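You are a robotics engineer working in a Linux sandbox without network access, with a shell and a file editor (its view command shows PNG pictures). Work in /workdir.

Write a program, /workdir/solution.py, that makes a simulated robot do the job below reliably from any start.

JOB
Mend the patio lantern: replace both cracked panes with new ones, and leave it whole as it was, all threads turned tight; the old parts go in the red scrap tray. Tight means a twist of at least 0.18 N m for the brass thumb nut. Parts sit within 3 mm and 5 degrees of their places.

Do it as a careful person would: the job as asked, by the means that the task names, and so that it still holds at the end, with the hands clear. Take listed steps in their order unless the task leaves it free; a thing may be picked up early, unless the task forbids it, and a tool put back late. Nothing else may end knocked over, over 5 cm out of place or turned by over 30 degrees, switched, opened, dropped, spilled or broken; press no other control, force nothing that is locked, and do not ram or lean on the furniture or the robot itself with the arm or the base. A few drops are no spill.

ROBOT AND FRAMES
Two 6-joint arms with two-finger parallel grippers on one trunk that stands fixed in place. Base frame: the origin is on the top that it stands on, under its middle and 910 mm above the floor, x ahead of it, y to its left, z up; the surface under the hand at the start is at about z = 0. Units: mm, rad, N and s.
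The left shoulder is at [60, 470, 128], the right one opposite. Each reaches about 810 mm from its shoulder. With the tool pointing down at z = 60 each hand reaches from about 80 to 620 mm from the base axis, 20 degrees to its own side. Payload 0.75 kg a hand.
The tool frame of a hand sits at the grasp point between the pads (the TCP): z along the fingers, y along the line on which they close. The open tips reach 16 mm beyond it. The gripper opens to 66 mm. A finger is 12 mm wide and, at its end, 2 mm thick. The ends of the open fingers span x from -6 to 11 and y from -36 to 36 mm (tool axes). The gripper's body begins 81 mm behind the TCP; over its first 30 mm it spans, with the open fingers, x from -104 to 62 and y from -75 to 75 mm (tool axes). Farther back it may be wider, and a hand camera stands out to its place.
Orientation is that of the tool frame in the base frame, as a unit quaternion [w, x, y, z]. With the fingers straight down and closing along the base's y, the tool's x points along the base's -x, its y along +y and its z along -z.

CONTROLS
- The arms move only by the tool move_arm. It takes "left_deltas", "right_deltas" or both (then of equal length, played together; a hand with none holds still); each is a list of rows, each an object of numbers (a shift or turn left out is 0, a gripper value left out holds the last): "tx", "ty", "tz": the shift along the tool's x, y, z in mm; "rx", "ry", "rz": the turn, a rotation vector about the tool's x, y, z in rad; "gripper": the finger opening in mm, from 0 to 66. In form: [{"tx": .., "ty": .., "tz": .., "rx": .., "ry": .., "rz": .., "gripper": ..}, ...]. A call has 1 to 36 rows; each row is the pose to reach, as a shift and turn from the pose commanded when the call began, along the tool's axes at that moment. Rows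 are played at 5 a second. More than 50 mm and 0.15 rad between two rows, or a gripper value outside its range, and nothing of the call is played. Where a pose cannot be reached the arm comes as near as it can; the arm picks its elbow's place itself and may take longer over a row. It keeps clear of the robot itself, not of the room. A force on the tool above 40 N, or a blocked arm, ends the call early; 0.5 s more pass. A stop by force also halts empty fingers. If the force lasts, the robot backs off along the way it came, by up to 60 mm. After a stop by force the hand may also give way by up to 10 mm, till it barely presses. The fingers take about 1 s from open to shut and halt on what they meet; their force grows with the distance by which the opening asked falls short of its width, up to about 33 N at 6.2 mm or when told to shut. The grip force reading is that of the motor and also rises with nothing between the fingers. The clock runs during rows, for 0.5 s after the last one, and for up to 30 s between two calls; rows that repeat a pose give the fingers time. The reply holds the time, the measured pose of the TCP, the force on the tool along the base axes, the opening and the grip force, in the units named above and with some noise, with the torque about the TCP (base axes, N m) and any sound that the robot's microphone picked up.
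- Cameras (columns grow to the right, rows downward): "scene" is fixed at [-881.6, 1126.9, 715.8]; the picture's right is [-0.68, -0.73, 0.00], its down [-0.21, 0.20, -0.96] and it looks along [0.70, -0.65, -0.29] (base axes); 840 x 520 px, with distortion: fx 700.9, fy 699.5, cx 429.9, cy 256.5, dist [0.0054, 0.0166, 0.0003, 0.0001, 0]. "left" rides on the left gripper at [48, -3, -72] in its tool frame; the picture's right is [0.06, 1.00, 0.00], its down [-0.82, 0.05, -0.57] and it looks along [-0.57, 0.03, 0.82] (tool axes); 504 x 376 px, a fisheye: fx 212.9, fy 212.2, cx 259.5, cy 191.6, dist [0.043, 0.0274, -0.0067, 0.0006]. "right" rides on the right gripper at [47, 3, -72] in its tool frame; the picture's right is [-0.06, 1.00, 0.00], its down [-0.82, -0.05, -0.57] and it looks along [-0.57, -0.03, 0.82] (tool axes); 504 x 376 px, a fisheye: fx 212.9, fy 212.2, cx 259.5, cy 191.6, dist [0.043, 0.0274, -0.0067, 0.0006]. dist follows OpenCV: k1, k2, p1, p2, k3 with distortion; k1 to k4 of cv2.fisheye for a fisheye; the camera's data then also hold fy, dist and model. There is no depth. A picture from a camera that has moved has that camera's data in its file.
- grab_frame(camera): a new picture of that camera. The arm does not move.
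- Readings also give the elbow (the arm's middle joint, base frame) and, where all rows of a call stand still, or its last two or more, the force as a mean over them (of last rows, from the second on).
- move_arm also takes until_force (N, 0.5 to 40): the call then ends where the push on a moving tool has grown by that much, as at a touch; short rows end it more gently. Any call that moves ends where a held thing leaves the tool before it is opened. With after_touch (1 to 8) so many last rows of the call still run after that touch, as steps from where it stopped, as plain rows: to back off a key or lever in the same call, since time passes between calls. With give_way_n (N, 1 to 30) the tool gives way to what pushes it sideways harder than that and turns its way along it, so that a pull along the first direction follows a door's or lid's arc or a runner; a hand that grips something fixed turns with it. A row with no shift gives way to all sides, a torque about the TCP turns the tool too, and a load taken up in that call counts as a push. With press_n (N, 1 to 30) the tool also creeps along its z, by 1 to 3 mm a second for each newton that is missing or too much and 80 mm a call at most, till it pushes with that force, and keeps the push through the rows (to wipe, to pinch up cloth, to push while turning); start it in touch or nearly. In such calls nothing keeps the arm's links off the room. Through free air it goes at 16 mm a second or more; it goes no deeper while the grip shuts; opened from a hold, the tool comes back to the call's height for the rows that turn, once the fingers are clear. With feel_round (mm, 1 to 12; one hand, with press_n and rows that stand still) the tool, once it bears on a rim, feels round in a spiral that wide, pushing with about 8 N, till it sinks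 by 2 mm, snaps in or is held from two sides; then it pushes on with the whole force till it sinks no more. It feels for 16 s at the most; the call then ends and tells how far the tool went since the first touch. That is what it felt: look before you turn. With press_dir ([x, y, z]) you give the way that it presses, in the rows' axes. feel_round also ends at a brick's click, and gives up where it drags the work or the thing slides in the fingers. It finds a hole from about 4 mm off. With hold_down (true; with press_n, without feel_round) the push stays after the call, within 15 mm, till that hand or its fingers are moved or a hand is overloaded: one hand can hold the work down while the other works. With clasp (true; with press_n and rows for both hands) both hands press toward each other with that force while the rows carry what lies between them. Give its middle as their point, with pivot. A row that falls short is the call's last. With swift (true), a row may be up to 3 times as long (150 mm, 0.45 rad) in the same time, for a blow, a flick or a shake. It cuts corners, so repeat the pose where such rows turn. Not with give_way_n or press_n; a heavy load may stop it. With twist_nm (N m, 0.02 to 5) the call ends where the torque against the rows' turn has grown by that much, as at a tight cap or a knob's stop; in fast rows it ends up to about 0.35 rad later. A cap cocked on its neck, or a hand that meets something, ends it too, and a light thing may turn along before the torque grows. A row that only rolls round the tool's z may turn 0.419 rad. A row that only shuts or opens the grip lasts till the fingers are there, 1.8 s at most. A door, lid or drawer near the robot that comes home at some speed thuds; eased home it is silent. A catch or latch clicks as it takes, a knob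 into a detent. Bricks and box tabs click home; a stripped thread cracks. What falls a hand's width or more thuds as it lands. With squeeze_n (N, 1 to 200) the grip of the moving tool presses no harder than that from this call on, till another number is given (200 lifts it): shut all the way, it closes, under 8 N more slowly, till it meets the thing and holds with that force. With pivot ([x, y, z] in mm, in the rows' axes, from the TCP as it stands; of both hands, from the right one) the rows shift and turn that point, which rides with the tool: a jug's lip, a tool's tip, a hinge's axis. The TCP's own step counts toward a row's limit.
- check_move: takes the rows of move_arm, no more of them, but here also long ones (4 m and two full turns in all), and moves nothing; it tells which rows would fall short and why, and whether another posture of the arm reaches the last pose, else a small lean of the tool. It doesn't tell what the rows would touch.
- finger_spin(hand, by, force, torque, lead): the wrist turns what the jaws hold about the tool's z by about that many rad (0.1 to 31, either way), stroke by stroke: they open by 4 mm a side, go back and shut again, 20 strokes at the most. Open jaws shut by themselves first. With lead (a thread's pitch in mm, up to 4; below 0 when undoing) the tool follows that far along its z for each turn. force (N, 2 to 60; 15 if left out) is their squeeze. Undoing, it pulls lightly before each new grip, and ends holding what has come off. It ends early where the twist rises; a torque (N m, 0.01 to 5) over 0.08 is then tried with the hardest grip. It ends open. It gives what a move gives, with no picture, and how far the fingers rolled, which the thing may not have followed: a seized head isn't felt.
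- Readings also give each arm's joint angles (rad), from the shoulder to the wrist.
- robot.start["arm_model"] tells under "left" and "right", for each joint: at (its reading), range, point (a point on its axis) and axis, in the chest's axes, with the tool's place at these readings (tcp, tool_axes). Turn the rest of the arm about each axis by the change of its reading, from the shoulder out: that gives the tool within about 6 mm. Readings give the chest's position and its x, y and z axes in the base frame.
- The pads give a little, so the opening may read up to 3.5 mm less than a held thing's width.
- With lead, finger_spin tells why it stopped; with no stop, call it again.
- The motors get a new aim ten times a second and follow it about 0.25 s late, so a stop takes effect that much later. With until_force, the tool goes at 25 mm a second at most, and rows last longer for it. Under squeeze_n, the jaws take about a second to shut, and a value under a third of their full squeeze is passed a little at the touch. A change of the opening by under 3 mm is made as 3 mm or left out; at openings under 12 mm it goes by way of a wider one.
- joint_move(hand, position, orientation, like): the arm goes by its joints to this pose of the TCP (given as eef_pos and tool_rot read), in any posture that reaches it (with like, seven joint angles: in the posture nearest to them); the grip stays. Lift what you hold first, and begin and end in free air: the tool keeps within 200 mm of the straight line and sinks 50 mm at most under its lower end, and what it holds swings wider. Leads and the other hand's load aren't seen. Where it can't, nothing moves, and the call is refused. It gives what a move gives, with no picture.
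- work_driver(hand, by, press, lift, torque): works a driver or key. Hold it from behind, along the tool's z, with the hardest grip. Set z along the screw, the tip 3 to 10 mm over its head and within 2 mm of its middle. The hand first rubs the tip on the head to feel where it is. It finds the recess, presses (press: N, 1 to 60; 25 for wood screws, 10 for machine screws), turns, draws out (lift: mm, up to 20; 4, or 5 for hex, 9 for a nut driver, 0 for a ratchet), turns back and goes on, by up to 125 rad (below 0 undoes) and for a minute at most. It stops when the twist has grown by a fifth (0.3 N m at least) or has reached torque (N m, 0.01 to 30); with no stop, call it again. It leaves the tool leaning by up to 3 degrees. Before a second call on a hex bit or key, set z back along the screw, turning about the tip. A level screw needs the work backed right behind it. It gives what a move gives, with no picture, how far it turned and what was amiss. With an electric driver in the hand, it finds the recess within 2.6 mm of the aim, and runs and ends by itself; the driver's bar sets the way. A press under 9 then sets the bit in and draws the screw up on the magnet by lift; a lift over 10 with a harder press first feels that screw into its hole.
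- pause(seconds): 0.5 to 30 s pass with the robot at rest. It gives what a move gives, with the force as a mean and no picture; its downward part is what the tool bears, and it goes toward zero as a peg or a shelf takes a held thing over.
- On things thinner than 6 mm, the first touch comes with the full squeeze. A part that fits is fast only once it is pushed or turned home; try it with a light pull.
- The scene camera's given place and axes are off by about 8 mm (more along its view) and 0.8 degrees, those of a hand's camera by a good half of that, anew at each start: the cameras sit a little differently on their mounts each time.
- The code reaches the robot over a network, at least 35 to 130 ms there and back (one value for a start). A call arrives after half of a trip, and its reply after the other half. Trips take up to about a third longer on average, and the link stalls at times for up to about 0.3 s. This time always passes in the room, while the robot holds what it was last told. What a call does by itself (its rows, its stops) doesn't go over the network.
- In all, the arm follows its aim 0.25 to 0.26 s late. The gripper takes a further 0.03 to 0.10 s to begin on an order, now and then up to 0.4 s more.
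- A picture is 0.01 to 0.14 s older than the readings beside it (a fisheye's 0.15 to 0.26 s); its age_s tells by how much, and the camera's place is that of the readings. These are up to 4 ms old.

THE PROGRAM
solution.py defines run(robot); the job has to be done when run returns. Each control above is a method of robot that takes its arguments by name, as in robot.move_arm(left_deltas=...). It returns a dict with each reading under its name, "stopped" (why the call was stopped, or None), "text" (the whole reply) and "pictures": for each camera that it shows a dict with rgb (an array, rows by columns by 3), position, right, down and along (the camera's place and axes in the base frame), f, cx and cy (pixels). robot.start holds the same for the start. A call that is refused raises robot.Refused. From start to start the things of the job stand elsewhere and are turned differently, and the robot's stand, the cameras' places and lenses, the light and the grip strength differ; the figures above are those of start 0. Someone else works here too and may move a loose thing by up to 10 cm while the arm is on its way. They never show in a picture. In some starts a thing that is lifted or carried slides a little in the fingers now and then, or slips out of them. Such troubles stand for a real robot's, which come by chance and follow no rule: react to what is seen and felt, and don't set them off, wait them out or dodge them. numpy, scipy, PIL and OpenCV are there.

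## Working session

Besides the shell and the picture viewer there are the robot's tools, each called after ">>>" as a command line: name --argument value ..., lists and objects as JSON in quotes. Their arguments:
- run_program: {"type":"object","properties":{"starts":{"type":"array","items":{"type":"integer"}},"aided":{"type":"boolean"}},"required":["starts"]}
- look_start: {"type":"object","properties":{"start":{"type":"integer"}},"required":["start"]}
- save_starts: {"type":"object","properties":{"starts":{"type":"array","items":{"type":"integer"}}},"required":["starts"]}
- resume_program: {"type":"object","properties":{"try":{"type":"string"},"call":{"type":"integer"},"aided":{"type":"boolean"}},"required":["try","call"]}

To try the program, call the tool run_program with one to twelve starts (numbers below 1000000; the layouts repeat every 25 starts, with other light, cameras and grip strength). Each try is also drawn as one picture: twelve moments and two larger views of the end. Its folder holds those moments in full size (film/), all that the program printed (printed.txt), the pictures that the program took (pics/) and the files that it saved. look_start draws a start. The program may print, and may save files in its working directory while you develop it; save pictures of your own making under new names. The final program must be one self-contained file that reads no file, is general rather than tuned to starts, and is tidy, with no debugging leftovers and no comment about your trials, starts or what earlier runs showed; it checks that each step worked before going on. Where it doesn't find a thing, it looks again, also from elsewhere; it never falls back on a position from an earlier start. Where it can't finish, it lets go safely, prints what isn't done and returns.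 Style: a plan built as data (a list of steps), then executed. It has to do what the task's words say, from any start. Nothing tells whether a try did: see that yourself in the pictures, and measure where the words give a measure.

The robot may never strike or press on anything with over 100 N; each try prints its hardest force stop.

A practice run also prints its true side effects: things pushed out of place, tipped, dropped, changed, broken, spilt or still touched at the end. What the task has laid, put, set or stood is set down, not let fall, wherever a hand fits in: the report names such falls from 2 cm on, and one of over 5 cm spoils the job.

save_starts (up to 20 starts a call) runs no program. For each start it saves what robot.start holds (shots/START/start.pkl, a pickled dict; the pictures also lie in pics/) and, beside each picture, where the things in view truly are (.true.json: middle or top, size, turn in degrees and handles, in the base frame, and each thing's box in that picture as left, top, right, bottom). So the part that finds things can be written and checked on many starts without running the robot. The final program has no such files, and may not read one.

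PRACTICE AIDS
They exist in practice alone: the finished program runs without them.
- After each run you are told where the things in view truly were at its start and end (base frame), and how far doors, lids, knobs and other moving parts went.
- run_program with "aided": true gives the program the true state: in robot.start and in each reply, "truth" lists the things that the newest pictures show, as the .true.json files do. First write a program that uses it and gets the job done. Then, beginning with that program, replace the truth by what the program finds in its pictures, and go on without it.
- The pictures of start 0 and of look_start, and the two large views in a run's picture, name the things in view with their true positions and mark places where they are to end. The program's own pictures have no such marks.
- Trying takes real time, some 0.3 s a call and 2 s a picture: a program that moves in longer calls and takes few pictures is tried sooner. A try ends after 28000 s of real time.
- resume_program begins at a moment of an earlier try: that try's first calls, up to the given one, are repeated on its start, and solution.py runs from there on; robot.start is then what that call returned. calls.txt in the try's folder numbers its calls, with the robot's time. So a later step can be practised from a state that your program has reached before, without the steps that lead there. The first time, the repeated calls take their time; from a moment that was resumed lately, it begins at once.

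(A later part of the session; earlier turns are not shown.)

View /workdir/dev/m.png

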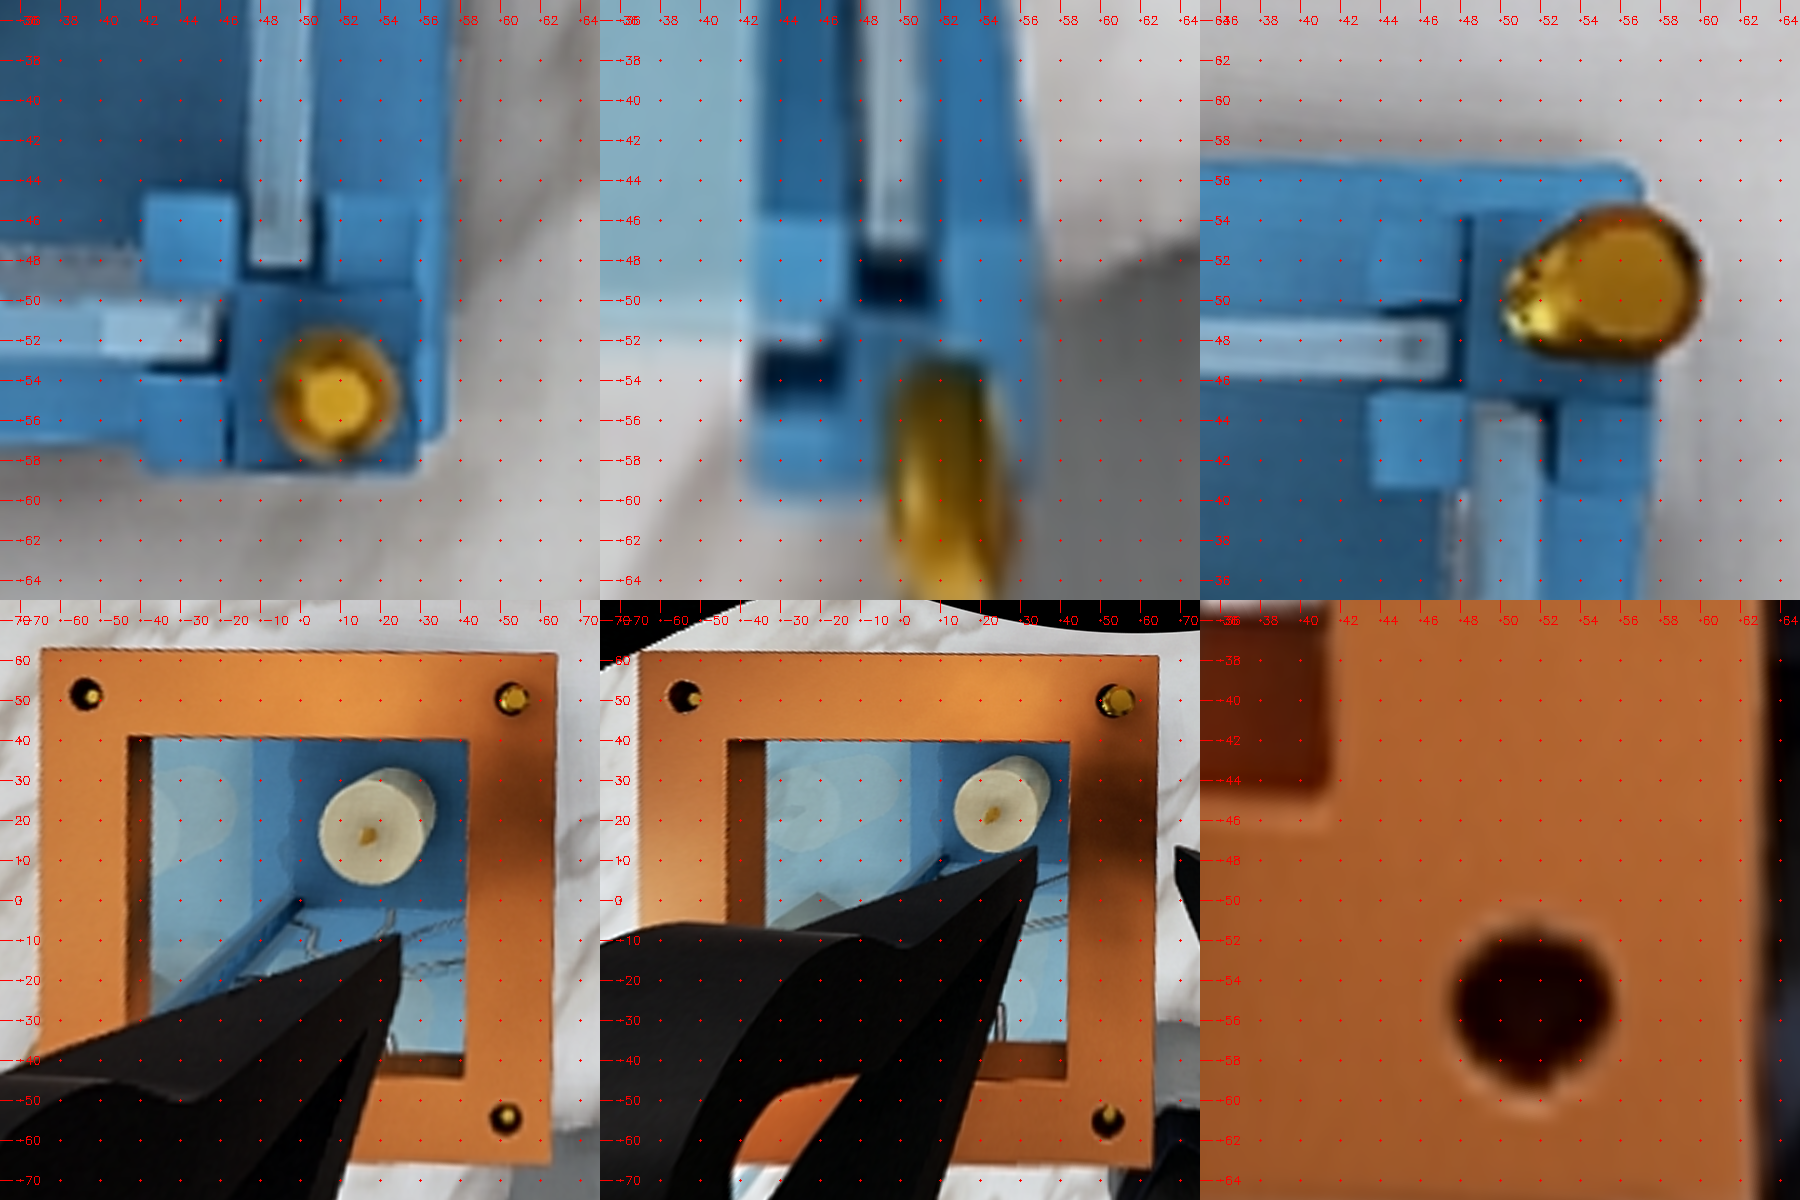

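```bash
cd /workdir && ls && ls src dev runs && cat src/a_geometry.py
```

```text
dev
pics
runs
shots
solution.py
src
start0
dev:
D.pkl
L.pkl
base0.py
exp1.py
exp10.py
exp11.py
exp12.py
exp2.py
exp3.py
exp4.py
exp5.py
exp6.py
exp7.py
exp8.py
exp9.py
exp_common.py
layouts.py
lib.py
m.png
mk.sh
mont.py
sc0.png
sc1.png
t1.py
t10.py
t11.py
t2.py
t3.py
t4.py
t5.py
t6.py
t7.py
t8.py
t9.py
tru.py
vis.py
z1.png
z2.png

runs:
003_start6
004_start1
004_start10
004_start13
005_start1
006_start18
006_start7
007_start20
007_start6
008_start2
009_start2
010_start2
011_start2
012_start2
013_start13
013_start2
014_start8
015_start8
016_start8
017_start8

src:
a_geometry.py
b_vision.py
c_models.py
d_arm.py
import numpy as np
import cv2
from scipy import ndimage
from scipy.spatial.transform import Rotation

# ---------------------------------------------------------------- geometry

X, Y, Z = np.eye(3)
DEG = np.pi / 180


def unit(v):
    v = np.asarray(v, float)
    return v / np.maximum(np.linalg.norm(v, axis=-1, keepdims=True), 1e-12)


def wrap(angle, period=2 * np.pi):
    return (angle + period / 2) % period - period / 2


def pose(at=(0, 0, 0), turn=(0, 0, 0)):
    """A 4 x 4 pose from a position and a rotation vector or matrix."""
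    turn = np.asarray(turn, float)
    T = np.eye(4)
    T[:3, :3] = turn if turn.ndim == 2 else Rotation.from_rotvec(turn).as_matrix()
    T[:3, 3] = at
    return T


def shift(x=0.0, y=0.0, z=0.0):
    return pose((x, y, z))


def about(axis, angle):
    return pose(turn=np.asarray(axis) * angle)


def inv(T):
    return pose(-T[:3, :3].T @ T[:3, 3], T[:3, :3].T)


def carry(T, points):
    return np.asarray(points, float) @ T[:3, :3].T + T[:3, 3]


def rotvec(T):
    return Rotation.from_matrix(T[:3, :3]).as_rotvec()


def twist(T):
    return np.r_[T[:3, 3], rotvec(T)]


def untwist(v):
    return pose(v[:3], v[3:])


def yaw_of(T):
    return np.arctan2(T[1, 0] - T[0, 1], T[0, 0] + T[1, 1])


def tilt_of(T):
    return np.arccos(np.clip(T[2, 2], -1, 1))


def flat(x, y, z, yaw):
    return pose((x, y, z), Z * yaw)


DOWN = about(Y, np.pi)

# -------------------------------------------------------------- kinematics

SIDE = {"left": -1, "right": 1}
UPPER_ARM, ELBOW_OFFSET, FOREARM, HAND = 305.9, 0.196, 300.0, 200.0


def shoulder(side):
    return np.array([60.0, -470.0 * SIDE[side], 128.0])


def links(side, q):
    """The frames after each joint; the last one is the tool."""
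    frames = [pose(shoulder(side), Z * q[0])]
    frames.append(frames[-1] @ about(Y, q[1]))
    elbow = UPPER_ARM * np.array([np.sin(ELBOW_OFFSET), 0, np.cos(ELBOW_OFFSET)])
    frames.append(frames[-1] @ pose(elbow, Y * q[2]))
    frames.append(frames[-1] @ about(Z, q[3]))
    frames.append(frames[-1] @ pose(Z * FOREARM, Y * q[4]))
    frames.append(frames[-1] @ pose(Z * HAND, Z * q[5]))
    return frames


def forward(side, q):
    return links(side, q)[-1]


def backward(side, T):
    """Joint angles for a tool pose (elbow up, wrist bent down), or None out of reach."""
    wrist = T[:3, 3] - HAND * T[:3, 2] - shoulder(side)
    span = np.linalg.norm(wrist)
    bend = (span ** 2 - UPPER_ARM ** 2 - FOREARM ** 2) / (2 * UPPER_ARM * FOREARM)
    if abs(bend) >= 1:
        return None
    bend = np.arccos(bend)
    waist = np.arctan2(wrist[1], wrist[0])
    upper = (np.arctan2(np.hypot(*wrist[:2]), wrist[2])
             - np.arctan2(FOREARM * np.sin(bend), UPPER_ARM + FOREARM * np.cos(bend)))
    R = (about(Z, waist) @ about(Y, upper + bend))[:3, :3].T @ T[:3, :3]
    return np.array([waist, upper - ELBOW_OFFSET, bend + ELBOW_OFFSET, np.arctan2(R[1, 2], R[0, 2]),
                     np.arccos(np.clip(R[2, 2], -1, 1)), np.arctan2(R[2, 1], -R[2, 0])])


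def read_joints(side, reply):
    q = np.delete(np.array(reply[side + "_joint angles"], float), 2)
    return q * [SIDE[side], 1, 1, SIDE[side], 1, SIDE[side]]


def read_pose(side, reply):
    w, x, y, z = reply[side + "_tool_rot"]
    return pose(reply[side + "_eef_pos"], Rotation.from_quat([x, y, z, w]).as_matrix())
```

```bash
cd /workdir && cat src/b_vision.py src/c_models.py
```

```text
# ------------------------------------------------------------------ pictures

class View:
    """One picture with its lens model, white-balanced on the table top."""

    def __init__(self, picture):
        rgb = picture["rgb"].astype(np.float32)
        total = rgb.sum(axis=2)
        grey = (np.ptp(rgb, axis=2) < 0.12 * total) & (total > np.percentile(total, 60))
        white = np.median(rgb[grey], axis=0) if grey.sum() > 500 else np.full(3, 180.0)
        self.rgb = rgb / white.astype(np.float32)
        self.size = np.array(rgb.shape[1::-1])
        self.focal = np.array([picture["f"], picture.get("fy", picture["f"])])
        self.centre = np.array([picture["cx"], picture["cy"]])
        self.dist = np.array(picture["dist"], float)
        self.fisheye = picture["model"] == "fisheye"
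        axes = np.c_[picture["right"], picture["down"], picture["along"]]
        self.read = pose(picture["position"], Rotation.from_matrix(axes).as_matrix())

    def _radius(self, angle):
        k = self.dist
        if self.fisheye:
            s = angle ** 2
            return angle * (1 + s * (k[0] + s * (k[1] + s * (k[2] + s * k[3]))))
        t = np.tan(np.minimum(angle, 1.2))
        return t * (1 + t ** 2 * (k[0] + t ** 2 * k[1]))

    def project(self, points):
        across = np.maximum(np.hypot(points[..., 0], points[..., 1]), 1e-9)
        scale = self._radius(np.arctan2(across, points[..., 2])) / across
        return self.centre + self.focal * points[..., :2] * scale[..., None]

    def rays(self, pixels):
        offset = (np.asarray(pixels, float) - self.centre) / self.focal
        angles = np.linspace(0, 1.6 if self.fisheye else 1.2, 1500)
        angle = np.interp(np.linalg.norm(offset, axis=-1), self._radius(angles), angles)[..., None]
        return np.concatenate([unit(offset) * np.sin(angle), np.cos(angle)], axis=-1)

    def inside(self, pixels, margin=2):
        ok = np.all((pixels >= margin) & (pixels <= self.size - 1 - margin), axis=-1)
        if self.fisheye:
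            ok &= np.linalg.norm(pixels - self.centre, axis=-1) < 250 - margin
        return ok

    def colours(self, pixels):
        where = [pixels[..., 1], pixels[..., 0]]
        return np.stack([ndimage.map_coordinates(self.rgb[..., c], where, order=1, mode="nearest")
                         for c in range(3)], axis=-1)


def ramp(value, low, high):
    return np.clip((value - low) / (high - low), 0, 1)


def likeness(material, rgb):
    """How much a white-balanced colour looks like a material, from 0 to 1."""
    total = rgb.sum(axis=-1) + 0.08
    r, g, b = np.moveaxis(rgb, -1, 0) / total
    if material == "blue":
        return ramp(b - r, 0.04, 0.26)
    if material == "glass":
        return ramp(b - r, 0.01, 0.09)
    if material == "brass":
        return ramp(np.minimum(r, 1.2 * g) - b, 0.08, 0.30)
    if material == "copper":
        return ramp(r - b, 0.08, 0.30) * ramp(g - b, -0.02, 0.04)
    if material == "wood":
        return ramp(r - b, 0.10, 0.26) * ramp(g - b, 0.03, 0.09)
    if material == "red":
        return ramp(r - g, 0.15, 0.45) * ramp(g - b, 0.10, 0.05)
    return ramp(total, 1.2, 0.7) * ramp(np.ptp(rgb, axis=-1), 0.20, 0.10)


# -------------------------------------------------------------- solid models

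class Box:
    def __init__(self, material, low, high, bevel=0.0, traced=True):
        self.material, self.bevel, self.traced = material, bevel, traced
        self.low, self.high = np.array(low, float), np.array(high, float)

    def hit(self, eye, rays):
        rays = np.where(np.abs(rays) < 1e-9, 1e-9, rays)
        a, b = (self.low - eye) / rays, (self.high - eye) / rays
        near, far = np.minimum(a, b).max(axis=-1), np.maximum(a, b).min(axis=-1)
        return np.where((near < far) & (near > 0), near, np.inf)

    def outline(self, eye, step):
        """Points on the silhouette, their tangents and a direction that leads outward."""
        ends = (self.low + self.bevel, self.high - self.bevel)
        for along in range(3):
            i, j = (along + 1) % 3, (along + 2) % 3
            for si in (0, 1):
                for sj in (0, 1):
                    corner, out = np.zeros(3), np.zeros(3)
                    corner[i], corner[j] = ends[si][i], ends[sj][j]
                    out[i], out[j] = 2 * si - 1, 2 * sj - 1
                    facing = (eye - corner) * out
                    if facing[i] * facing[j] > 0:
                        continue
                    first, last = ends[0][along], ends[1][along]
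                    count = int((last - first) / step)
                    points = np.tile(corner, (count, 1))
                    points[:, along] = first + (np.arange(count) + 0.5) * (last - first) / max(count, 1)
                    yield points, np.eye(3)[along], out, self.bevel


class Drum:
    def __init__(self, material, centre, radius, bottom, top, traced=True):
        self.material, self.radius, self.traced = material, radius, traced
        self.centre, self.bottom, self.top = np.array([*centre, 0.0]), bottom, top

    def hit(self, eye, rays):
        eye = eye - self.centre
        a = np.maximum((rays[..., :2] ** 2).sum(axis=-1), 1e-12)
        b = rays[..., :2] @ eye[:2]
        room = b ** 2 - a * (eye[:2] @ eye[:2] - self.radius ** 2)
        root = np.sqrt(np.maximum(room, 0))
        rise = np.where(np.abs(rays[..., 2]) < 1e-9, 1e-9, rays[..., 2])
        c, d = (self.bottom - eye[2]) / rise, (self.top - eye[2]) / rise
        near = np.maximum((-b - root) / a, np.minimum(c, d))
        far = np.minimum((-b + root) / a, np.maximum(c, d))
        return np.where((room > 0) & (near < far) & (near > 0), near, np.inf)

    def outline(self, eye, step):
        angles = np.linspace(0, 2 * np.pi, max(int(2 * np.pi * self.radius / step), 12), endpoint=False)
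        out = np.c_[np.cos(angles), np.sin(angles), np.zeros(len(angles))]
        rim = self.centre + self.radius * out
        for height, up in ((self.top, 1), (self.bottom, -1)):
            keep = np.sum((eye - rim) * out, axis=1) * (eye[2] - height) * up < 0
            yield rim[keep] + Z * height, np.cross(Z, out[keep]), out[keep] + Z * up, 0.0
        if np.hypot(*(eye - self.centre)[:2]) > 1.5 * self.radius:
            heights = np.arange(self.bottom + step / 2, self.top, step)
            for sign in (-1, 1):
                yield self.centre + np.outer(heights, Z), Z, sign * np.cross(Z, eye - self.centre), self.radius


def cast(bodies, rays):
    """Distance to, and material of, the first solid along camera rays; bodies are (pose in camera, solids)."""
    depth = np.full(rays.shape[:-1], np.inf)
    material = np.full(rays.shape[:-1], "", dtype="U6")
    for T, solids in bodies:
        eye, local = inv(T)[:3, 3], rays @ T[:3, :3]
        for solid in solids:
            distance = solid.hit(eye, local)
            nearer = distance < depth
            depth[nearer], material[nearer] = distance[nearer], solid.material
    return depth, material


class Edges:
    """Points of a model's edges, with the pixels where they are expected or were found."""

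    def __init__(self, view, T, points, tangents, outward, materials):
        self.view, self.points, self.materials = view, points, np.asarray(materials)
        self.pixels = view.project(carry(T, points))
        across = unit(view.project(carry(T, points + 0.2 * tangents)) - self.pixels)[:, ::-1] * [1, -1]
        away = view.project(carry(T, points + 0.2 * outward)) - self.pixels
        self.normals = across * np.sign(np.sum(across * away, axis=1))[:, None]
        self.keep(view.inside(self.pixels, 4) & (carry(T, points)[:, 2] > 0))

    def keep(self, chosen):
        for name in ("points", "materials", "pixels", "normals"):
            setattr(self, name, getattr(self, name)[chosen])
        return self

    def measure(self, reach):
        """Find each edge in the picture within reach pixels; keeps those that were found."""
        steps = np.arange(-reach - 3, reach + 3.1, 0.5)
        where = self.pixels[:, None] + steps[:, None] * self.normals[:, None]
        profile = self.view.colours(where)
        like = np.zeros(profile.shape[:2])
        for material in set(self.materials):
            mine = self.materials == material
            like[mine] = likeness(material, profile[mine])
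        blocked = ~self.view.inside(where) | ((likeness("black", profile) > 0.5) & (self.materials != "black")[:, None])
        drop = like[:, 3:-9] - like[:, 9:-3]
        drop[blocked[:, :-12] | blocked[:, 12:] | blocked[:, 9:-3] | blocked[:, 3:-9]] = 0
        best = np.argmax(drop * np.exp(-0.5 * (steps[6:-6] / (reach + 1)) ** 2), axis=1)
        rows = np.arange(len(best))
        offset = steps[6:-6][best] if len(best) else np.zeros(0)
        for _ in range(2):
            near = offset[:, None] + np.arange(-2, 2.1, 0.5)
            strip = self.view.colours(self.pixels[:, None] + near[..., None] * self.normals[:, None])
            contrast = strip[:, 0] - strip[:, -1]
            share = np.sum((strip - strip[:, -1:]) * contrast[:, None], axis=2)
            share /= np.sum(contrast ** 2, axis=1)[:, None] + 1e-6
            offset = offset + np.clip(0.5 * (share.sum(axis=1) - 0.5) - 2, -1.5, 1.5)
        self.wanted = int(np.sum(~blocked[:, len(steps) // 2 - 6:len(steps) // 2 + 7].any(axis=1)))
        self.pixels = self.pixels + offset[:, None] * self.normals
        return self.keep(drop[rows, best] > 0.35)

    def misfit(self, T):
        return np.sum((self.view.project(carry(T, self.points)) - self.pixels) * self.normals, axis=1)


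def outline(view, T, solids, others=(), spacing=3.0):
    """The visible edges of a body where it stands out against another material."""
    eye = inv(T)[:3, 3]
    points, tangents, outward, materials = [], [], [], []
    for solid in (s for s in solids if s.traced):
        middle = (solid.low + solid.high) / 2 if isinstance(solid, Box) else solid.centre + Z * solid.top
        step = spacing * np.linalg.norm(middle - eye) / view.focal[0]
        for p, tangent, out, radius in solid.outline(eye, step):
            tangent = np.broadcast_to(tangent, p.shape)
            normal = unit(np.cross(tangent, p - eye))
            normal *= np.sign(np.sum(normal * out, axis=-1))[:, None]
            points.append(p + radius * normal)
            tangents.append(tangent)
            outward.append(normal)
            materials += [solid.material] * len(p)
    edges = Edges(view, T, *(np.concatenate(a) for a in (points, tangents, outward)), materials)
    probes = edges.pixels[:, None] + np.array([-1.2, 1.5, 3.0])[:, None] * edges.normals[:, None]
    depth, found = cast([(T, solids), *others], view.rays(probes))
    distance = np.linalg.norm(carry(T, edges.points), axis=1)
    return edges.keep((found[:, 0] == edges.materials) & np.all(found[:, 1:] != edges.materials[:, None], axis=1)
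                      & (depth.min(axis=1) > distance - 12) & (depth[:, 1] > distance - 5))


def robust_solve(misfit, x, spread, scale, rounds=4):
    """Gauss-Newton with Cauchy weights; x is held near zero with the given spread."""
    for _ in range(rounds):
        error = misfit(x)
        steps = 1e-3 * spread
        J = np.stack([(misfit(x + h * e) - error) / h for h, e in zip(steps, np.eye(len(x)))], axis=1)
        weight = 1 / (1 + (error / scale) ** 2) / max(scale, 0.6) ** 2
        information = J.T @ (weight[:, None] * J) + np.diag(spread ** -2.0)
        x = x - np.linalg.solve(information, J.T @ (weight * error) + x / spread ** 2)
    return x, information

# -------------------------------------------------------------------- models

STUD = 52.5
NUT_TOP = 17.0
MOUNT = {"left": pose((47.5, -2.97, -71.55), (-0.4908, -0.4614, 1.4590)),
         "right": pose((47.4, 2.97, -71.40), (-0.4687, -0.4980, 1.5733))}
FINGER_LINES = [((8.68, 2.85, 12.29), (16.47, 19.69, -26.26), (1, 1, 0.3), 14),
                ((6.51, 0.02, 14.45), (0.0, -0.06, 14.21), (0, -1, 1), 5),
                ((-2.64, 0.29, 10.99), (-19.16, 4.92, -34.98), (-1, -1, 0), 16)]

CLOSED = [Box("blue", (-70, -70, 0), (70, 70, 28), 2), Box("blue", (-60, -60, 28), (60, 60, 153), traced=False),
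          Box("blue", (-74, -74, 153), (74, 74, 157)), Drum("blue", (0, 0), 17, 157, 210, traced=False)]
for s in (1, -1):
    CLOSED += [Drum("brass", (s * STUD, s * STUD), 13, 173.9, 174),
               Drum("knurl", (s * STUD, s * STUD), 12.9, 162, 173.9, traced=False)]


def finger_edges(view, T, opening):
    parts = []
    for first, last, out, count in FINGER_LINES:
        for mirror in np.array([[1, -1, 1], [1, 1, 1]]):
            points = (np.linspace(first, last, count) + Y * opening / 2) * mirror
            parts.append((points, np.tile(unit(points[-1] - points[0]), (count, 1)),
                          np.tile(unit(out) * mirror, (count, 1))))
    points, tangents, outward = (np.concatenate(a) for a in zip(*parts))
    return Edges(view, T, points, tangents, outward, ["black"] * len(points))


def fit_mount(side, shots):
    """The camera's pose in the tool frame, from pictures of the fingers at several openings."""
    def tool_in_camera(x):
        return inv(MOUNT[side] @ untwist(x))

    x = np.zeros(6)
    for reach in (30, 20, 12, 6, 3, 2):
        found = [finger_edges(view, tool_in_camera(x), opening).measure(reach) for view, opening in shots]
        x, information = robust_solve(lambda x: np.concatenate([e.misfit(tool_in_camera(x)) for e in found]),
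                                      x, np.array([5, 5, 5, 0.006, 0.006, 0.006]), max(reach / 5, 0.3))
    misfit = np.concatenate([e.misfit(tool_in_camera(x)) for e in found])
    return inv(tool_in_camera(x)), np.sum(np.abs(misfit) < 0.5) / (70 * len(shots))
```

```bash
cd /workdir && cat src/d_arm.py dev/exp_common.py dev/mk.sh
```

```text
# --------------------------------------------------------------- arm control

STIFFNESS = np.array([130.0, 400.0, 250.0, 65.0, 90.0, 8.0])
JOINT_LOW = np.array([-1.10, -1.2, 0.42, -1.7, 0.15, -2.90])
JOINT_HIGH = np.array([1.315, 1.15, 2.70, 1.7, 2.16, 2.90])
ROW_KEYS = ("tx", "ty", "tz", "rx", "ry", "rz")


class Trouble(Exception):
    """A step did not work out."""


def droop(q):
    """How far the soft joints sag under gravity, and the dead band that friction gives them."""
    upper, fore = np.sin(q[1] + ELBOW_OFFSET), np.sin(q[1] + q[2])
    sag = np.array([0, 0.0175 * upper + 0.014 * fore, 0.0066 * fore, 0, 0, 0])
    return sag, np.array([0.0021, 0.0084 * upper + 0.0156 * fore, 0.0087, 0.0032, 0.0047, 0.0024])


def leverage(side, q):
    """The joint torques, in N m, for each newton at the tool along the base axes."""
    frames = links(side, q)
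    return np.array([np.cross(T[:3, axis], frames[-1][:3, 3] - T[:3, 3]) / 1000
                     for T, axis in zip(frames, (2, 1, 1, 2, 1, 2))])


class Arm:
    """One arm. Poses are true ones: the readings corrected by the calibrated joint offsets."""

    def __init__(self, robot, side):
        self.robot, self.side, self.reply = robot, side, robot.start
        self.offsets, self.mount, self.bias = np.zeros(6), MOUNT[side], np.zeros(6)
        self.guess_command()

    def call(self, control, **arguments):
        self.reply = getattr(self.robot, control)(**arguments)
        return self.reply

    def reading(self, name):
        return np.array(self.reply[f"{self.side}_{name}"], float)

    @property
    def joints(self):
        coarse = read_joints(self.side, self.reply)
        fine = backward(self.side, read_pose(self.side, self.reply))
        if fine is None or np.abs(wrap(fine - coarse)).max() > 0.012:
            return coarse
        return coarse + wrap(fine - coarse)

    @property
    def tool(self):
        return forward(self.side, self.joints + self.offsets)

    @property
    def opening(self):
        return float(self.reading("opening"))

    def solve(self, T, margin=0.0):
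        """The joint readings at a tool pose, or None where the arm can't take it."""
        q = backward(self.side, T)
        if q is None:
            return None
        q = q - self.offsets
        mirrored = q * [SIDE[self.side], 1, 1, 1, 1, 1]
        room = margin * np.array([1, 2, 5, 2, 1, 2])
        return q if np.all((mirrored > JOINT_LOW + room) & (mirrored < JOINT_HIGH - room)) else None

    def need(self, T):
        q = self.solve(T)
        if q is None:
            raise Trouble(f"the {self.side} arm can't reach {np.round(T[:3, 3])}")
        return q

    def guess_command(self):
        """Rows count from the commanded pose; after a stop it is only known roughly."""
        self.command = forward(self.side, self.joints - droop(self.joints)[0] - self.bias)
        self.anchored = False

    def anchor(self):
        """Command the present pose in absolute terms, so that the commanded pose is known again."""
        self.bias = np.zeros(6)
        T = forward(self.side, self.joints - droop(self.joints)[0])
        x, y, z, w = map(float, Rotation.from_matrix(T[:3, :3]).as_quat())
        self.call("joint_move", hand=self.side, position=T[:3, 3].tolist(), orientation=[w, x, y, z],
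                  like=self.reading("joint angles").tolist())
        self.command, self.anchored = T, True

    def play(self, commands, gripper=None, **options):
        """Send joint-space commands as rows; False if the arm was stopped or fell short."""
        poses, last = [], self.command
        for T in (forward(self.side, q) for q in commands):
            step = twist(inv(last) @ T)
            count = int(max(np.linalg.norm(step[:3]) / 48, np.linalg.norm(step[3:]) / 0.145)) + 1
            poses += [last @ untwist(step * (i + 1) / count) for i in range(count)]
            last = T
        while poses:
            rows = []
            for T in poses[:36]:
                step = twist(inv(self.command) @ T)
                if rows and np.linalg.norm(step[3:]) > 2.8:
                    break
                rows.append(dict(zip(ROW_KEYS, map(float, step))))
                if gripper is not None:
                    rows[-1]["gripper"] = float(gripper)
            reply = self.call("move_arm", **{self.side + "_deltas": rows}, **options)
            self.command, poses = poses[len(rows) - 1], poses[len(rows):]
            if reply["stopped"] or "out of reach" in reply["text"]:
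                self.guess_command()
                return False
        return True

    def follow(self, path, gripper=None, push=(0, 0, 0), lead=1.0, relax=True, start=None, **options):
        """Go through joint readings, leading each joint by its sag, its friction and the wanted push."""
        path = np.array(path)
        moves = np.diff(np.vstack([self.joints if start is None else start, path]), axis=0)
        ways = np.clip(moves * len(path) / (0.15 * np.abs(moves).sum(axis=0) + 0.0015), -1, 1)
        commands = []
        for q, way, force in zip(path, ways, np.broadcast_to(push, (len(path), 3))):
            sag, friction = droop(q)
            rest = q - sag - self.bias + leverage(self.side, q) @ force / STIFFNESS
            commands.append(rest + lead * friction * way)
        if relax:
            commands += [commands[-1], commands[-1], rest]
        return self.play(commands, gripper, **options)

    def swing(self, T, gripper=None):
        """A free move by the joints."""
        first, last = self.joints, self.need(T)
        points = [forward(self.side, q)[:3, 3] for q in np.linspace(first, last, 6)]
        way, turn = np.linalg.norm(np.diff(points, axis=0), axis=1).sum(), np.abs(last - first)
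        count = int(max(way / 34, (turn[0] + turn[5]) / 0.13, turn.max() / 0.10)) + 2
        share = np.arange(1, count + 1) / count
        share = 0.5 * share + 0.25 * (1 - np.cos(np.pi * share))
        if not self.follow(first + share[:, None] * (last - first), gripper):
            raise Trouble(f"the {self.side} arm was stopped on its way")

    def straight(self, first, last, step):
        turn, way = rotvec(last @ inv(first)), last[:3, 3] - first[:3, 3]
        count = int(max(np.linalg.norm(way), 250 * np.linalg.norm(turn)) / step) + 1
        return [self.need(pose(first[:3, 3] + way * s, (pose(turn=turn * s) @ first)[:3, :3]))
                for s in np.arange(1, count + 1) / count]

    def line(self, T, step=12.0, **options):
        """A straight move of the tool; step is the way in mm per row."""
        return self.follow(self.straight(self.tool, T, step), **options)

    def settle(self, T, tolerance=0.8, point=(0, 0, 0), tries=8):
        """Correct in free air until a point of the tool is at its place; returns the miss."""
        goal = self.need(T)
        for attempt in range(tries + 1):
            miss = np.linalg.norm((carry(self.tool, point) - carry(T, point)) * [1, 1, 0.5])
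            if attempt == tries or (miss < tolerance and np.linalg.norm(rotvec(inv(T) @ self.tool)) < 0.012):
                return miss
            error = self.joints - goal
            self.bias = self.bias + np.sign(error) * np.maximum(np.abs(error) - 0.002, 0) * (0.5 if attempt else 0.3)
            self.follow([goal])

    def roll(self, angle, step=0.4, **options):
        """Turn the tool about its own axis."""
        count = int(abs(angle) / step) + 1
        rows = [{"rz": float(angle * min(i + 1, count) / count)} for i in range(count + 1)]
        self.call("move_arm", **{self.side + "_deltas": rows}, **options)
        self.command = self.command @ about(Z, angle)
        if self.reply["stopped"]:
            self.guess_command()
        return not self.reply["stopped"]

    def grip(self, opening, squeeze=200):
        row = {"gripper": float(opening)}
        self.call("move_arm", **{self.side + "_deltas": [row, row]}, squeeze_n=squeeze)
        return self.opening

    def look(self):
        self.call("pause", seconds=0.5)
        view = View(self.robot.grab_frame(camera=self.side)["pictures"][self.side])
        view.joints = self.joints
        view.pose = self.tool @ self.mount
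        return view

import pickle
np.set_printoptions(precision=2,suppress=True,linewidth=170)
OUT=open('out.txt','w',buffering=1)
def say(*a): print(*a,file=OUT)
class Log:
    def __init__(s,robot): s.r=robot; s.calls=[]; s.start=robot.start; s.Refused=robot.Refused; s.calls.append(('start',{},robot.start))
    def __getattr__(s,n):
        def f(**k):
            r=getattr(s.r,n)(**k); s.calls.append((n,k,r))
            extra=[l for l in r['text'].split('\n') if not l.startswith(('t:','left_','right_','chest','left joints','right joints','taken'))]
            if extra: say('   #',len(s.calls)-1,n,extra)
            return r
        return f
    def save(s): pickle.dump(s.calls,open('log.pkl','wb'))
def tool_at(p,yaw,pitch=0,roll=0): return flat(*p,yaw)@DOWN@about(Y,pitch)@about(X,roll)
def true_thing(reply,name):
    return [flat(t['centre'][0],t['centre'][1],0,t['yaw']*DEG) for t in reply['truth'] if t['name']==name]
def truth(robot,names=None):
    r=robot.grab_frame(camera='scene')
    for t in r['truth']:
        if 'centre' in t and (names is None or any(n in t['name'] for n in names)): say('     truth',t['name'],t['centre'],t['yaw'],t['tilt'])
    return r
def pnp(view,T,solids,others=(),reaches=(25,15,8,4,2.5,2),pivot=(0,0,150)):
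    P=pose(pivot); T0=T; x=np.zeros(6)
    place=lambda x:T0@P@untwist(x)@inv(P)
    for reach in reaches:
        o=outline(view,place(x),solids,others).measure(reach)
        if len(o.points)<10: return None,o,None
        x,info=robust_solve(lambda x:o.misfit(place(x)),x,np.array([30,30,30,.15,.15,.15]),max(reach/5,0.4))
    return place(x),o,info
def quick_calib(a,L):
    shots=[]; obs=[]; c=L[:3,3]; sh=shoulder(a.side); az=np.arctan2(*(c-sh)[1::-1]); rng=np.random.default_rng(0)
    n=0
    for _ in range(3000):
        yaw=az+[0,1.2,-1.2,2,-2,0][n]+rng.uniform(-.4,.4); R=tool_at((0,0,0),yaw,rng.uniform(-.3,.5),rng.uniform(-.25,.25))
        cam=c+[0,0,157]-R[:3,:3]@unit([-0.12,0,1])*rng.uniform(170,240); T=pose(cam-R[:3,:3]@np.array([48,0,-72.]),R[:3,:3])
        if T[2,3]<262 or a.solve(T) is None: continue
        a.swing(T,[66,40,66,25,66,66][n]); v=a.look(); shots.append((v,a.opening)); n+=1
        M,o,info=pnp(v,inv(v.pose)@L,CLOSED); obs.append((v.joints,M))
        if n==6: break
    a.mount,q=fit_mount(a.side,shots); say('mount',twist(inv(MOUNT[a.side])@a.mount)*[1,1,1,57,57,57],q)
    P=shift(0,0,160)
    def res(x): return np.concatenate([twist(inv(inv(forward(a.side,q+x[:6])@a.mount)@L@flat(x[6],x[7],0,x[8])@P)@M@P)*[1,1,1,100,100,100] for q,M in obs])
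    x,_=robust_solve(res,np.zeros(9),np.r_[[.04]*6,.4,.4,.005],3.0,6)
    a.offsets=x[:6]; say('offsets',x[:6]/DEG,x[6:],'res',res(x).reshape(-1,6).std(0))
    return L@flat(x[6],x[7],0,x[8])
def state(a,tag='',T=None):
    r=a.reply; say(tag,'t',r['t'],'p',a.tool[:3,3],'' if T is None else f'err {a.tool[:3,3]-T[:3,3]} {rotvec(a.tool@inv(T))/DEG}','F',r[a.side+'_contact_force'],r[a.side+'_torque'],'open',a.opening,r[a.side+'_gripper_force'])
def run(robot):
    robot=Log(robot)
    try: main(robot)
    finally: robot.save()
def keep(a,**k): pickle.dump(dict(offsets=a.offsets,mount=a.mount,**k),open('keep.pkl','wb'))
def restore(robot,side,run):
    k=pickle.load(open(f'/workdir/runs/{run}/keep.pkl','rb')); a=Arm(robot,side); a.offsets,a.mount=k['offsets'],k['mount']; return a,k
def relocate(a,L,solids,others=(),pivot=(0,0,150)):
    v=a.look(); M,o,info=pnp(v,inv(v.pose)@L,solids,others,pivot=pivot); N=v.pose@M
    p=carry(N,pivot); say('  pnp',p-carry(L,pivot),rotvec(N@inv(L))/DEG,len(o.points),o.wanted,np.std(o.misfit(M)).round(2))
    return pose(p-pose(turn=Z*yaw_of(N))[:3,:3]@np.array(pivot),Z*yaw_of(N))
cd /workdir; cat src/[a-d]_*.py dev/exp_common.py "$@" > solution.py
```

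```bash
cd /workdir && cat dev/exp11.py dev/exp12.py dev/vis.py dev/lib.py dev/mont.py
```

```text
def tz(a): return a.reading('torque')@a.tool[:3,2]
def main(robot):
    L=true_thing(robot.start,'patio lantern')[0]
    a=Arm(robot,'right'); a.anchor()
    L=quick_calib(a,L); keep(a,L=L)
    for k,s in enumerate((1,-1)):
        n=carry(L,(s*STUD,s*STUD,175.5)); az=np.arctan2(*(n-shoulder('right'))[1::-1])
        a.swing(tool_at((n[0],n[1],255),az),36)
        a.line(tool_at(n+[0,0,35],az)); n=carry(relocate(a,L,CLOSED,pivot=(s*STUD,s*STUD,170)),(s*STUD,s*STUD,175.5))
        T=tool_at(n,az-2.75); a.swing(shift(0,0,30)@T); a.line(T,5); say(a.settle(T)); state(a,'settled',T)
        for i in range(10):
            a.grip(0,15); a.roll(-5.48); state(a,'rolled',T)
            if i>=5:
                z=a.tool[2,3]; here=a.joints; up=a.need(shift(0,0,5)@a.tool); a.follow([up,up],relax=False); state(a,'pull',T); truth(robot,['nut'])
                if a.tool[2,3]-z>3: break
                a.follow([here],lead=0)
            a.grip(34); a.roll(5.48); T=shift(0,0,0.87)@T; a.settle(T,1.0)
        a.line(shift(0,0,8)@a.tool,5); state(a,'up',T); a.look(); truth(robot,['nut'])
        a.line(shift(0,0,15)@a.tool,5); a.look(); a.line(shift(0,0,50)@a.tool)
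        P=tool_at((330+50*k,-260,260),0.6); a.swing(P); a.look(); P[2,3]=40; a.line(P,20); a.look()
        for z in (26,22,19,17):
            P[2,3]=z; a.line(P,4,relax=False); state(a,f'place {z}',P)
        a.grip(40); truth(robot,['nut']); P[2,3]=60; a.line(P); a.look(); P[2,3]=260; a.line(P,25)
    c=L[:3,3]; az=np.arctan2(*(c-shoulder('right'))[1::-1])
    T=tool_at((c[0],c[1],260),az); a.swing(T,60); a.look(); T[2,3]=196; a.line(T,8); a.settle(T); a.grip(0); state(a,'roof',T); a.look()
    for z in (200,205,215,230,280):
        T[2,3]=z; a.line(T,4 if z<240 else 12); state(a,'roof up',T)
    a.look(); truth(robot,['roof'])
    P=tool_at((440,-330,280),0.35); a.swing(P); a.look(); P[2,3]=60; a.line(P,20)
    for z in (50,46,43,41):
        P[2,3]=z; a.line(P,4,relax=False); state(a,f'place {z}',P)
    a.grip(60); truth(robot,['roof']); P[2,3]=120; a.line(P); a.look(); P[2,3]=260; a.line(P,25)
    for yaw,dx,z in ((0,0,230),(1.5,0,200),(-1.5,0,200),(2.7,0,200)):
        a.swing(tool_at((c[0],c[1],z),az+yaw),66); a.look()
def main(robot):
    a,k=restore(robot,'right','016_start8'); a.anchor(); L=k['L']; L=shift(-0.5,-0.3,0)@L
    c=L[:3,3]; yaw=yaw_of(L); az=np.arctan2(*(c-shoulder('right'))[1::-1])
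    # bar at local +x
    p=carry(L,(52.5,0,154)); ty=wrap(yaw+np.pi/2-az,np.pi)+az
    T=tool_at(p,ty); a.swing(shift(0,0,50)@T,40); a.look(); a.line(T,6); a.settle(T); a.look(); a.grip(0); state(a,'frame',T); a.look()
    G=inv(L)@T
    for dz in (3,6,12,25,50):
        U=shift(0,0,dz)@T; a.line(U,3); state(a,'up',U); truth(robot,['frame']); a.look()
    P=flat(400,-110,-143+200,yaw)@G; a.swing(P); a.look(); P=shift(0,0,-170)@P; a.line(P,20)
    for dz in (-20,-24,-26,-28):
        U=shift(0,0,dz)@P; a.line(U,4,relax=False); state(a,f'place {dz}',U); truth(robot,['frame'])
    a.grip(40); a.line(shift(0,0,60)@U); a.look(); a.line(shift(0,0,220)@U,25)
    for yw,d,z in ((0,0,230),(np.pi/2,0,190),(np.pi,0,190),(-np.pi/2,0,190),(0,0,190)):
        ty=wrap(yaw+yw-az)+az
        a.swing(tool_at((c[0],c[1],z),ty),66); a.look()
    for loc in ((0,-50),(50,0)):
        p=carry(L,(*loc,165)); ty=wrap(yaw+(0 if loc[0]==0 else np.pi/2)-az,np.pi)+az
        a.swing(tool_at(p+[0,0,30],ty),30); a.line(tool_at(p,ty)); a.look(); a.line(tool_at(p+[0,0,30],ty))
exec(open('/workdir/dev/lib.py').read())
exec(open('/workdir/src/b_vision.py').read())
def draw(view,outs,scale=3,crop=None,extra=()):
    im=np.clip(view.rgb[...,::-1]*190,0,255).astype(np.uint8)
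    im=cv2.resize(im,None,fx=scale,fy=scale,interpolation=cv2.INTER_CUBIC)
    P=lambda p:tuple(int(v) for v in np.round(((p+0.5)*scale-0.5)*16))
    for o,T in outs:
        e=o.misfit(T)
        for p,r in zip(view.project(carry(T,o.points)),e):
            cv2.circle(im,P(p),20,(0,255,0) if abs(r)<0.5 else (0,255,255) if abs(r)<1 else (0,0,255),-1,cv2.LINE_AA,4)
    for p in extra: cv2.circle(im,P(p),20,(255,0,255),-1,cv2.LINE_AA,4)
    if crop: im=im[int(crop[1]*scale):int(crop[3]*scale),int(crop[0]*scale):int(crop[2]*scale)]
    return im
def grid(ims,cols,out='/workdir/dev/m.png'):
    ims=list(ims)
    while len(ims)%cols: ims.append(ims[0]*0)
    cv2.imwrite(out,np.vstack([np.hstack(ims[i:i+cols]) for i in range(0,len(ims),cols)]))
def frames(C):
    "(index, side, picture, last reading)"
    last=None
    for i,(n,k,r) in enumerate(C):
        if 'left_eef_pos' in r: last=r
        if n=='grab_frame': yield i,k['camera'],r['pictures'][k['camera']],last
def true_thing(C,name):
    return [flat(t['centre'][0],t['centre'][1],0,t['yaw']*DEG) for t in C[0][2]['truth'] if t['name']==name]
def pnp(view,T,solids,others=(),reaches=(25,15,8,4,2.5,2),pivot=(0,0,150)):
    P=pose(pivot); T0=T; x=np.zeros(6)
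    place=lambda x:T0@P@untwist(x)@inv(P)
    for reach in reaches:
        o=outline(view,place(x),solids,others).measure(reach)
        if len(o.points)<10: return None,o,None
        x,info=robust_solve(lambda x:o.misfit(place(x)),x,np.array([30,30,30,.15,.15,.15]),max(reach/5,0.4))
    return place(x),o,info
exec(open('/workdir/src/c_models.py').read())
def ortho(view,M,z,x0,x1,y0,y1,res=10,step=5):
    "M: object in camera"
    xs=np.arange(x0,x1,1/res); ys=np.arange(y1,y0,-1/res); P=np.stack(np.broadcast_arrays(xs[None,:],ys[:,None],z),-1)
    px=view.project(carry(M,P)).astype(np.float32)
    im=cv2.remap(np.clip(view.rgb[...,::-1]*200,0,255).astype(np.uint8),px[...,0],px[...,1],cv2.INTER_CUBIC)
    for x in np.arange(np.ceil(x0/step)*step,x1,step):
        u=int((x-x0)*res); cv2.line(im,(u,0),(u,12),(0,0,255),1); cv2.putText(im,f'{x:.0f}',(u+2,24),0,0.4,(0,0,255),1)
        for y in np.arange(np.ceil(y0/step)*step,y1,step): cv2.circle(im,(u,int((y1-y)*res)),1,(0,0,255),-1)
    for y in np.arange(np.ceil(y0/step)*step,y1,step):
        v=int((y1-y)*res); cv2.line(im,(0,v),(12,v),(0,0,255),1); cv2.putText(im,f'{y:.0f}',(14,v+4),0,0.4,(0,0,255),1)
    return im
def views(run,cal=None,side='right'):
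    C=load(run); k=pickle.load(open(f'/workdir/runs/{cal or run}/keep.pkl','rb')); out=[]
    for i,cam,pic,last in frames(C):
        if cam!=side: continue
        v=View(pic); q=backward(side,read_pose(side,last)); v.tool=forward(side,q+k['offsets']); v.pose=v.tool@k['mount']; v.joints=q; v.opening=last[side+'_opening']; v.call=i; out.append(v)
    return out,k
import pickle,sys
exec(open('/workdir/src/a_geometry.py').read())
np.set_printoptions(precision=2,suppress=True,linewidth=170)
def load(run): return pickle.load(open(f'/workdir/runs/{run}/log.pkl','rb'))
import sys,cv2,numpy as np,os
def mont(files,out,cols=3,scale=1.3):
    ims=[]
    for f in files:
        im=cv2.imread(f) if isinstance(f,str) else f
        im=cv2.resize(im,(int(504*scale),int(376*scale)),interpolation=cv2.INTER_CUBIC if im.shape[1]<504*scale else cv2.INTER_AREA)
        if isinstance(f,str): cv2.putText(im,os.path.basename(f)[:-4],(4,16),0,0.55,(0,255,255),2)
        ims.append(im)
    while len(ims)%cols: ims.append(ims[0]*0)
    cv2.imwrite(out,np.vstack([np.hstack(ims[i:i+cols]) for i in range(0,len(ims),cols)]))
if __name__=='__main__':
    mont(sys.argv[3:],'/workdir/dev/m.png',int(sys.argv[1]),float(sys.argv[2]))
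```

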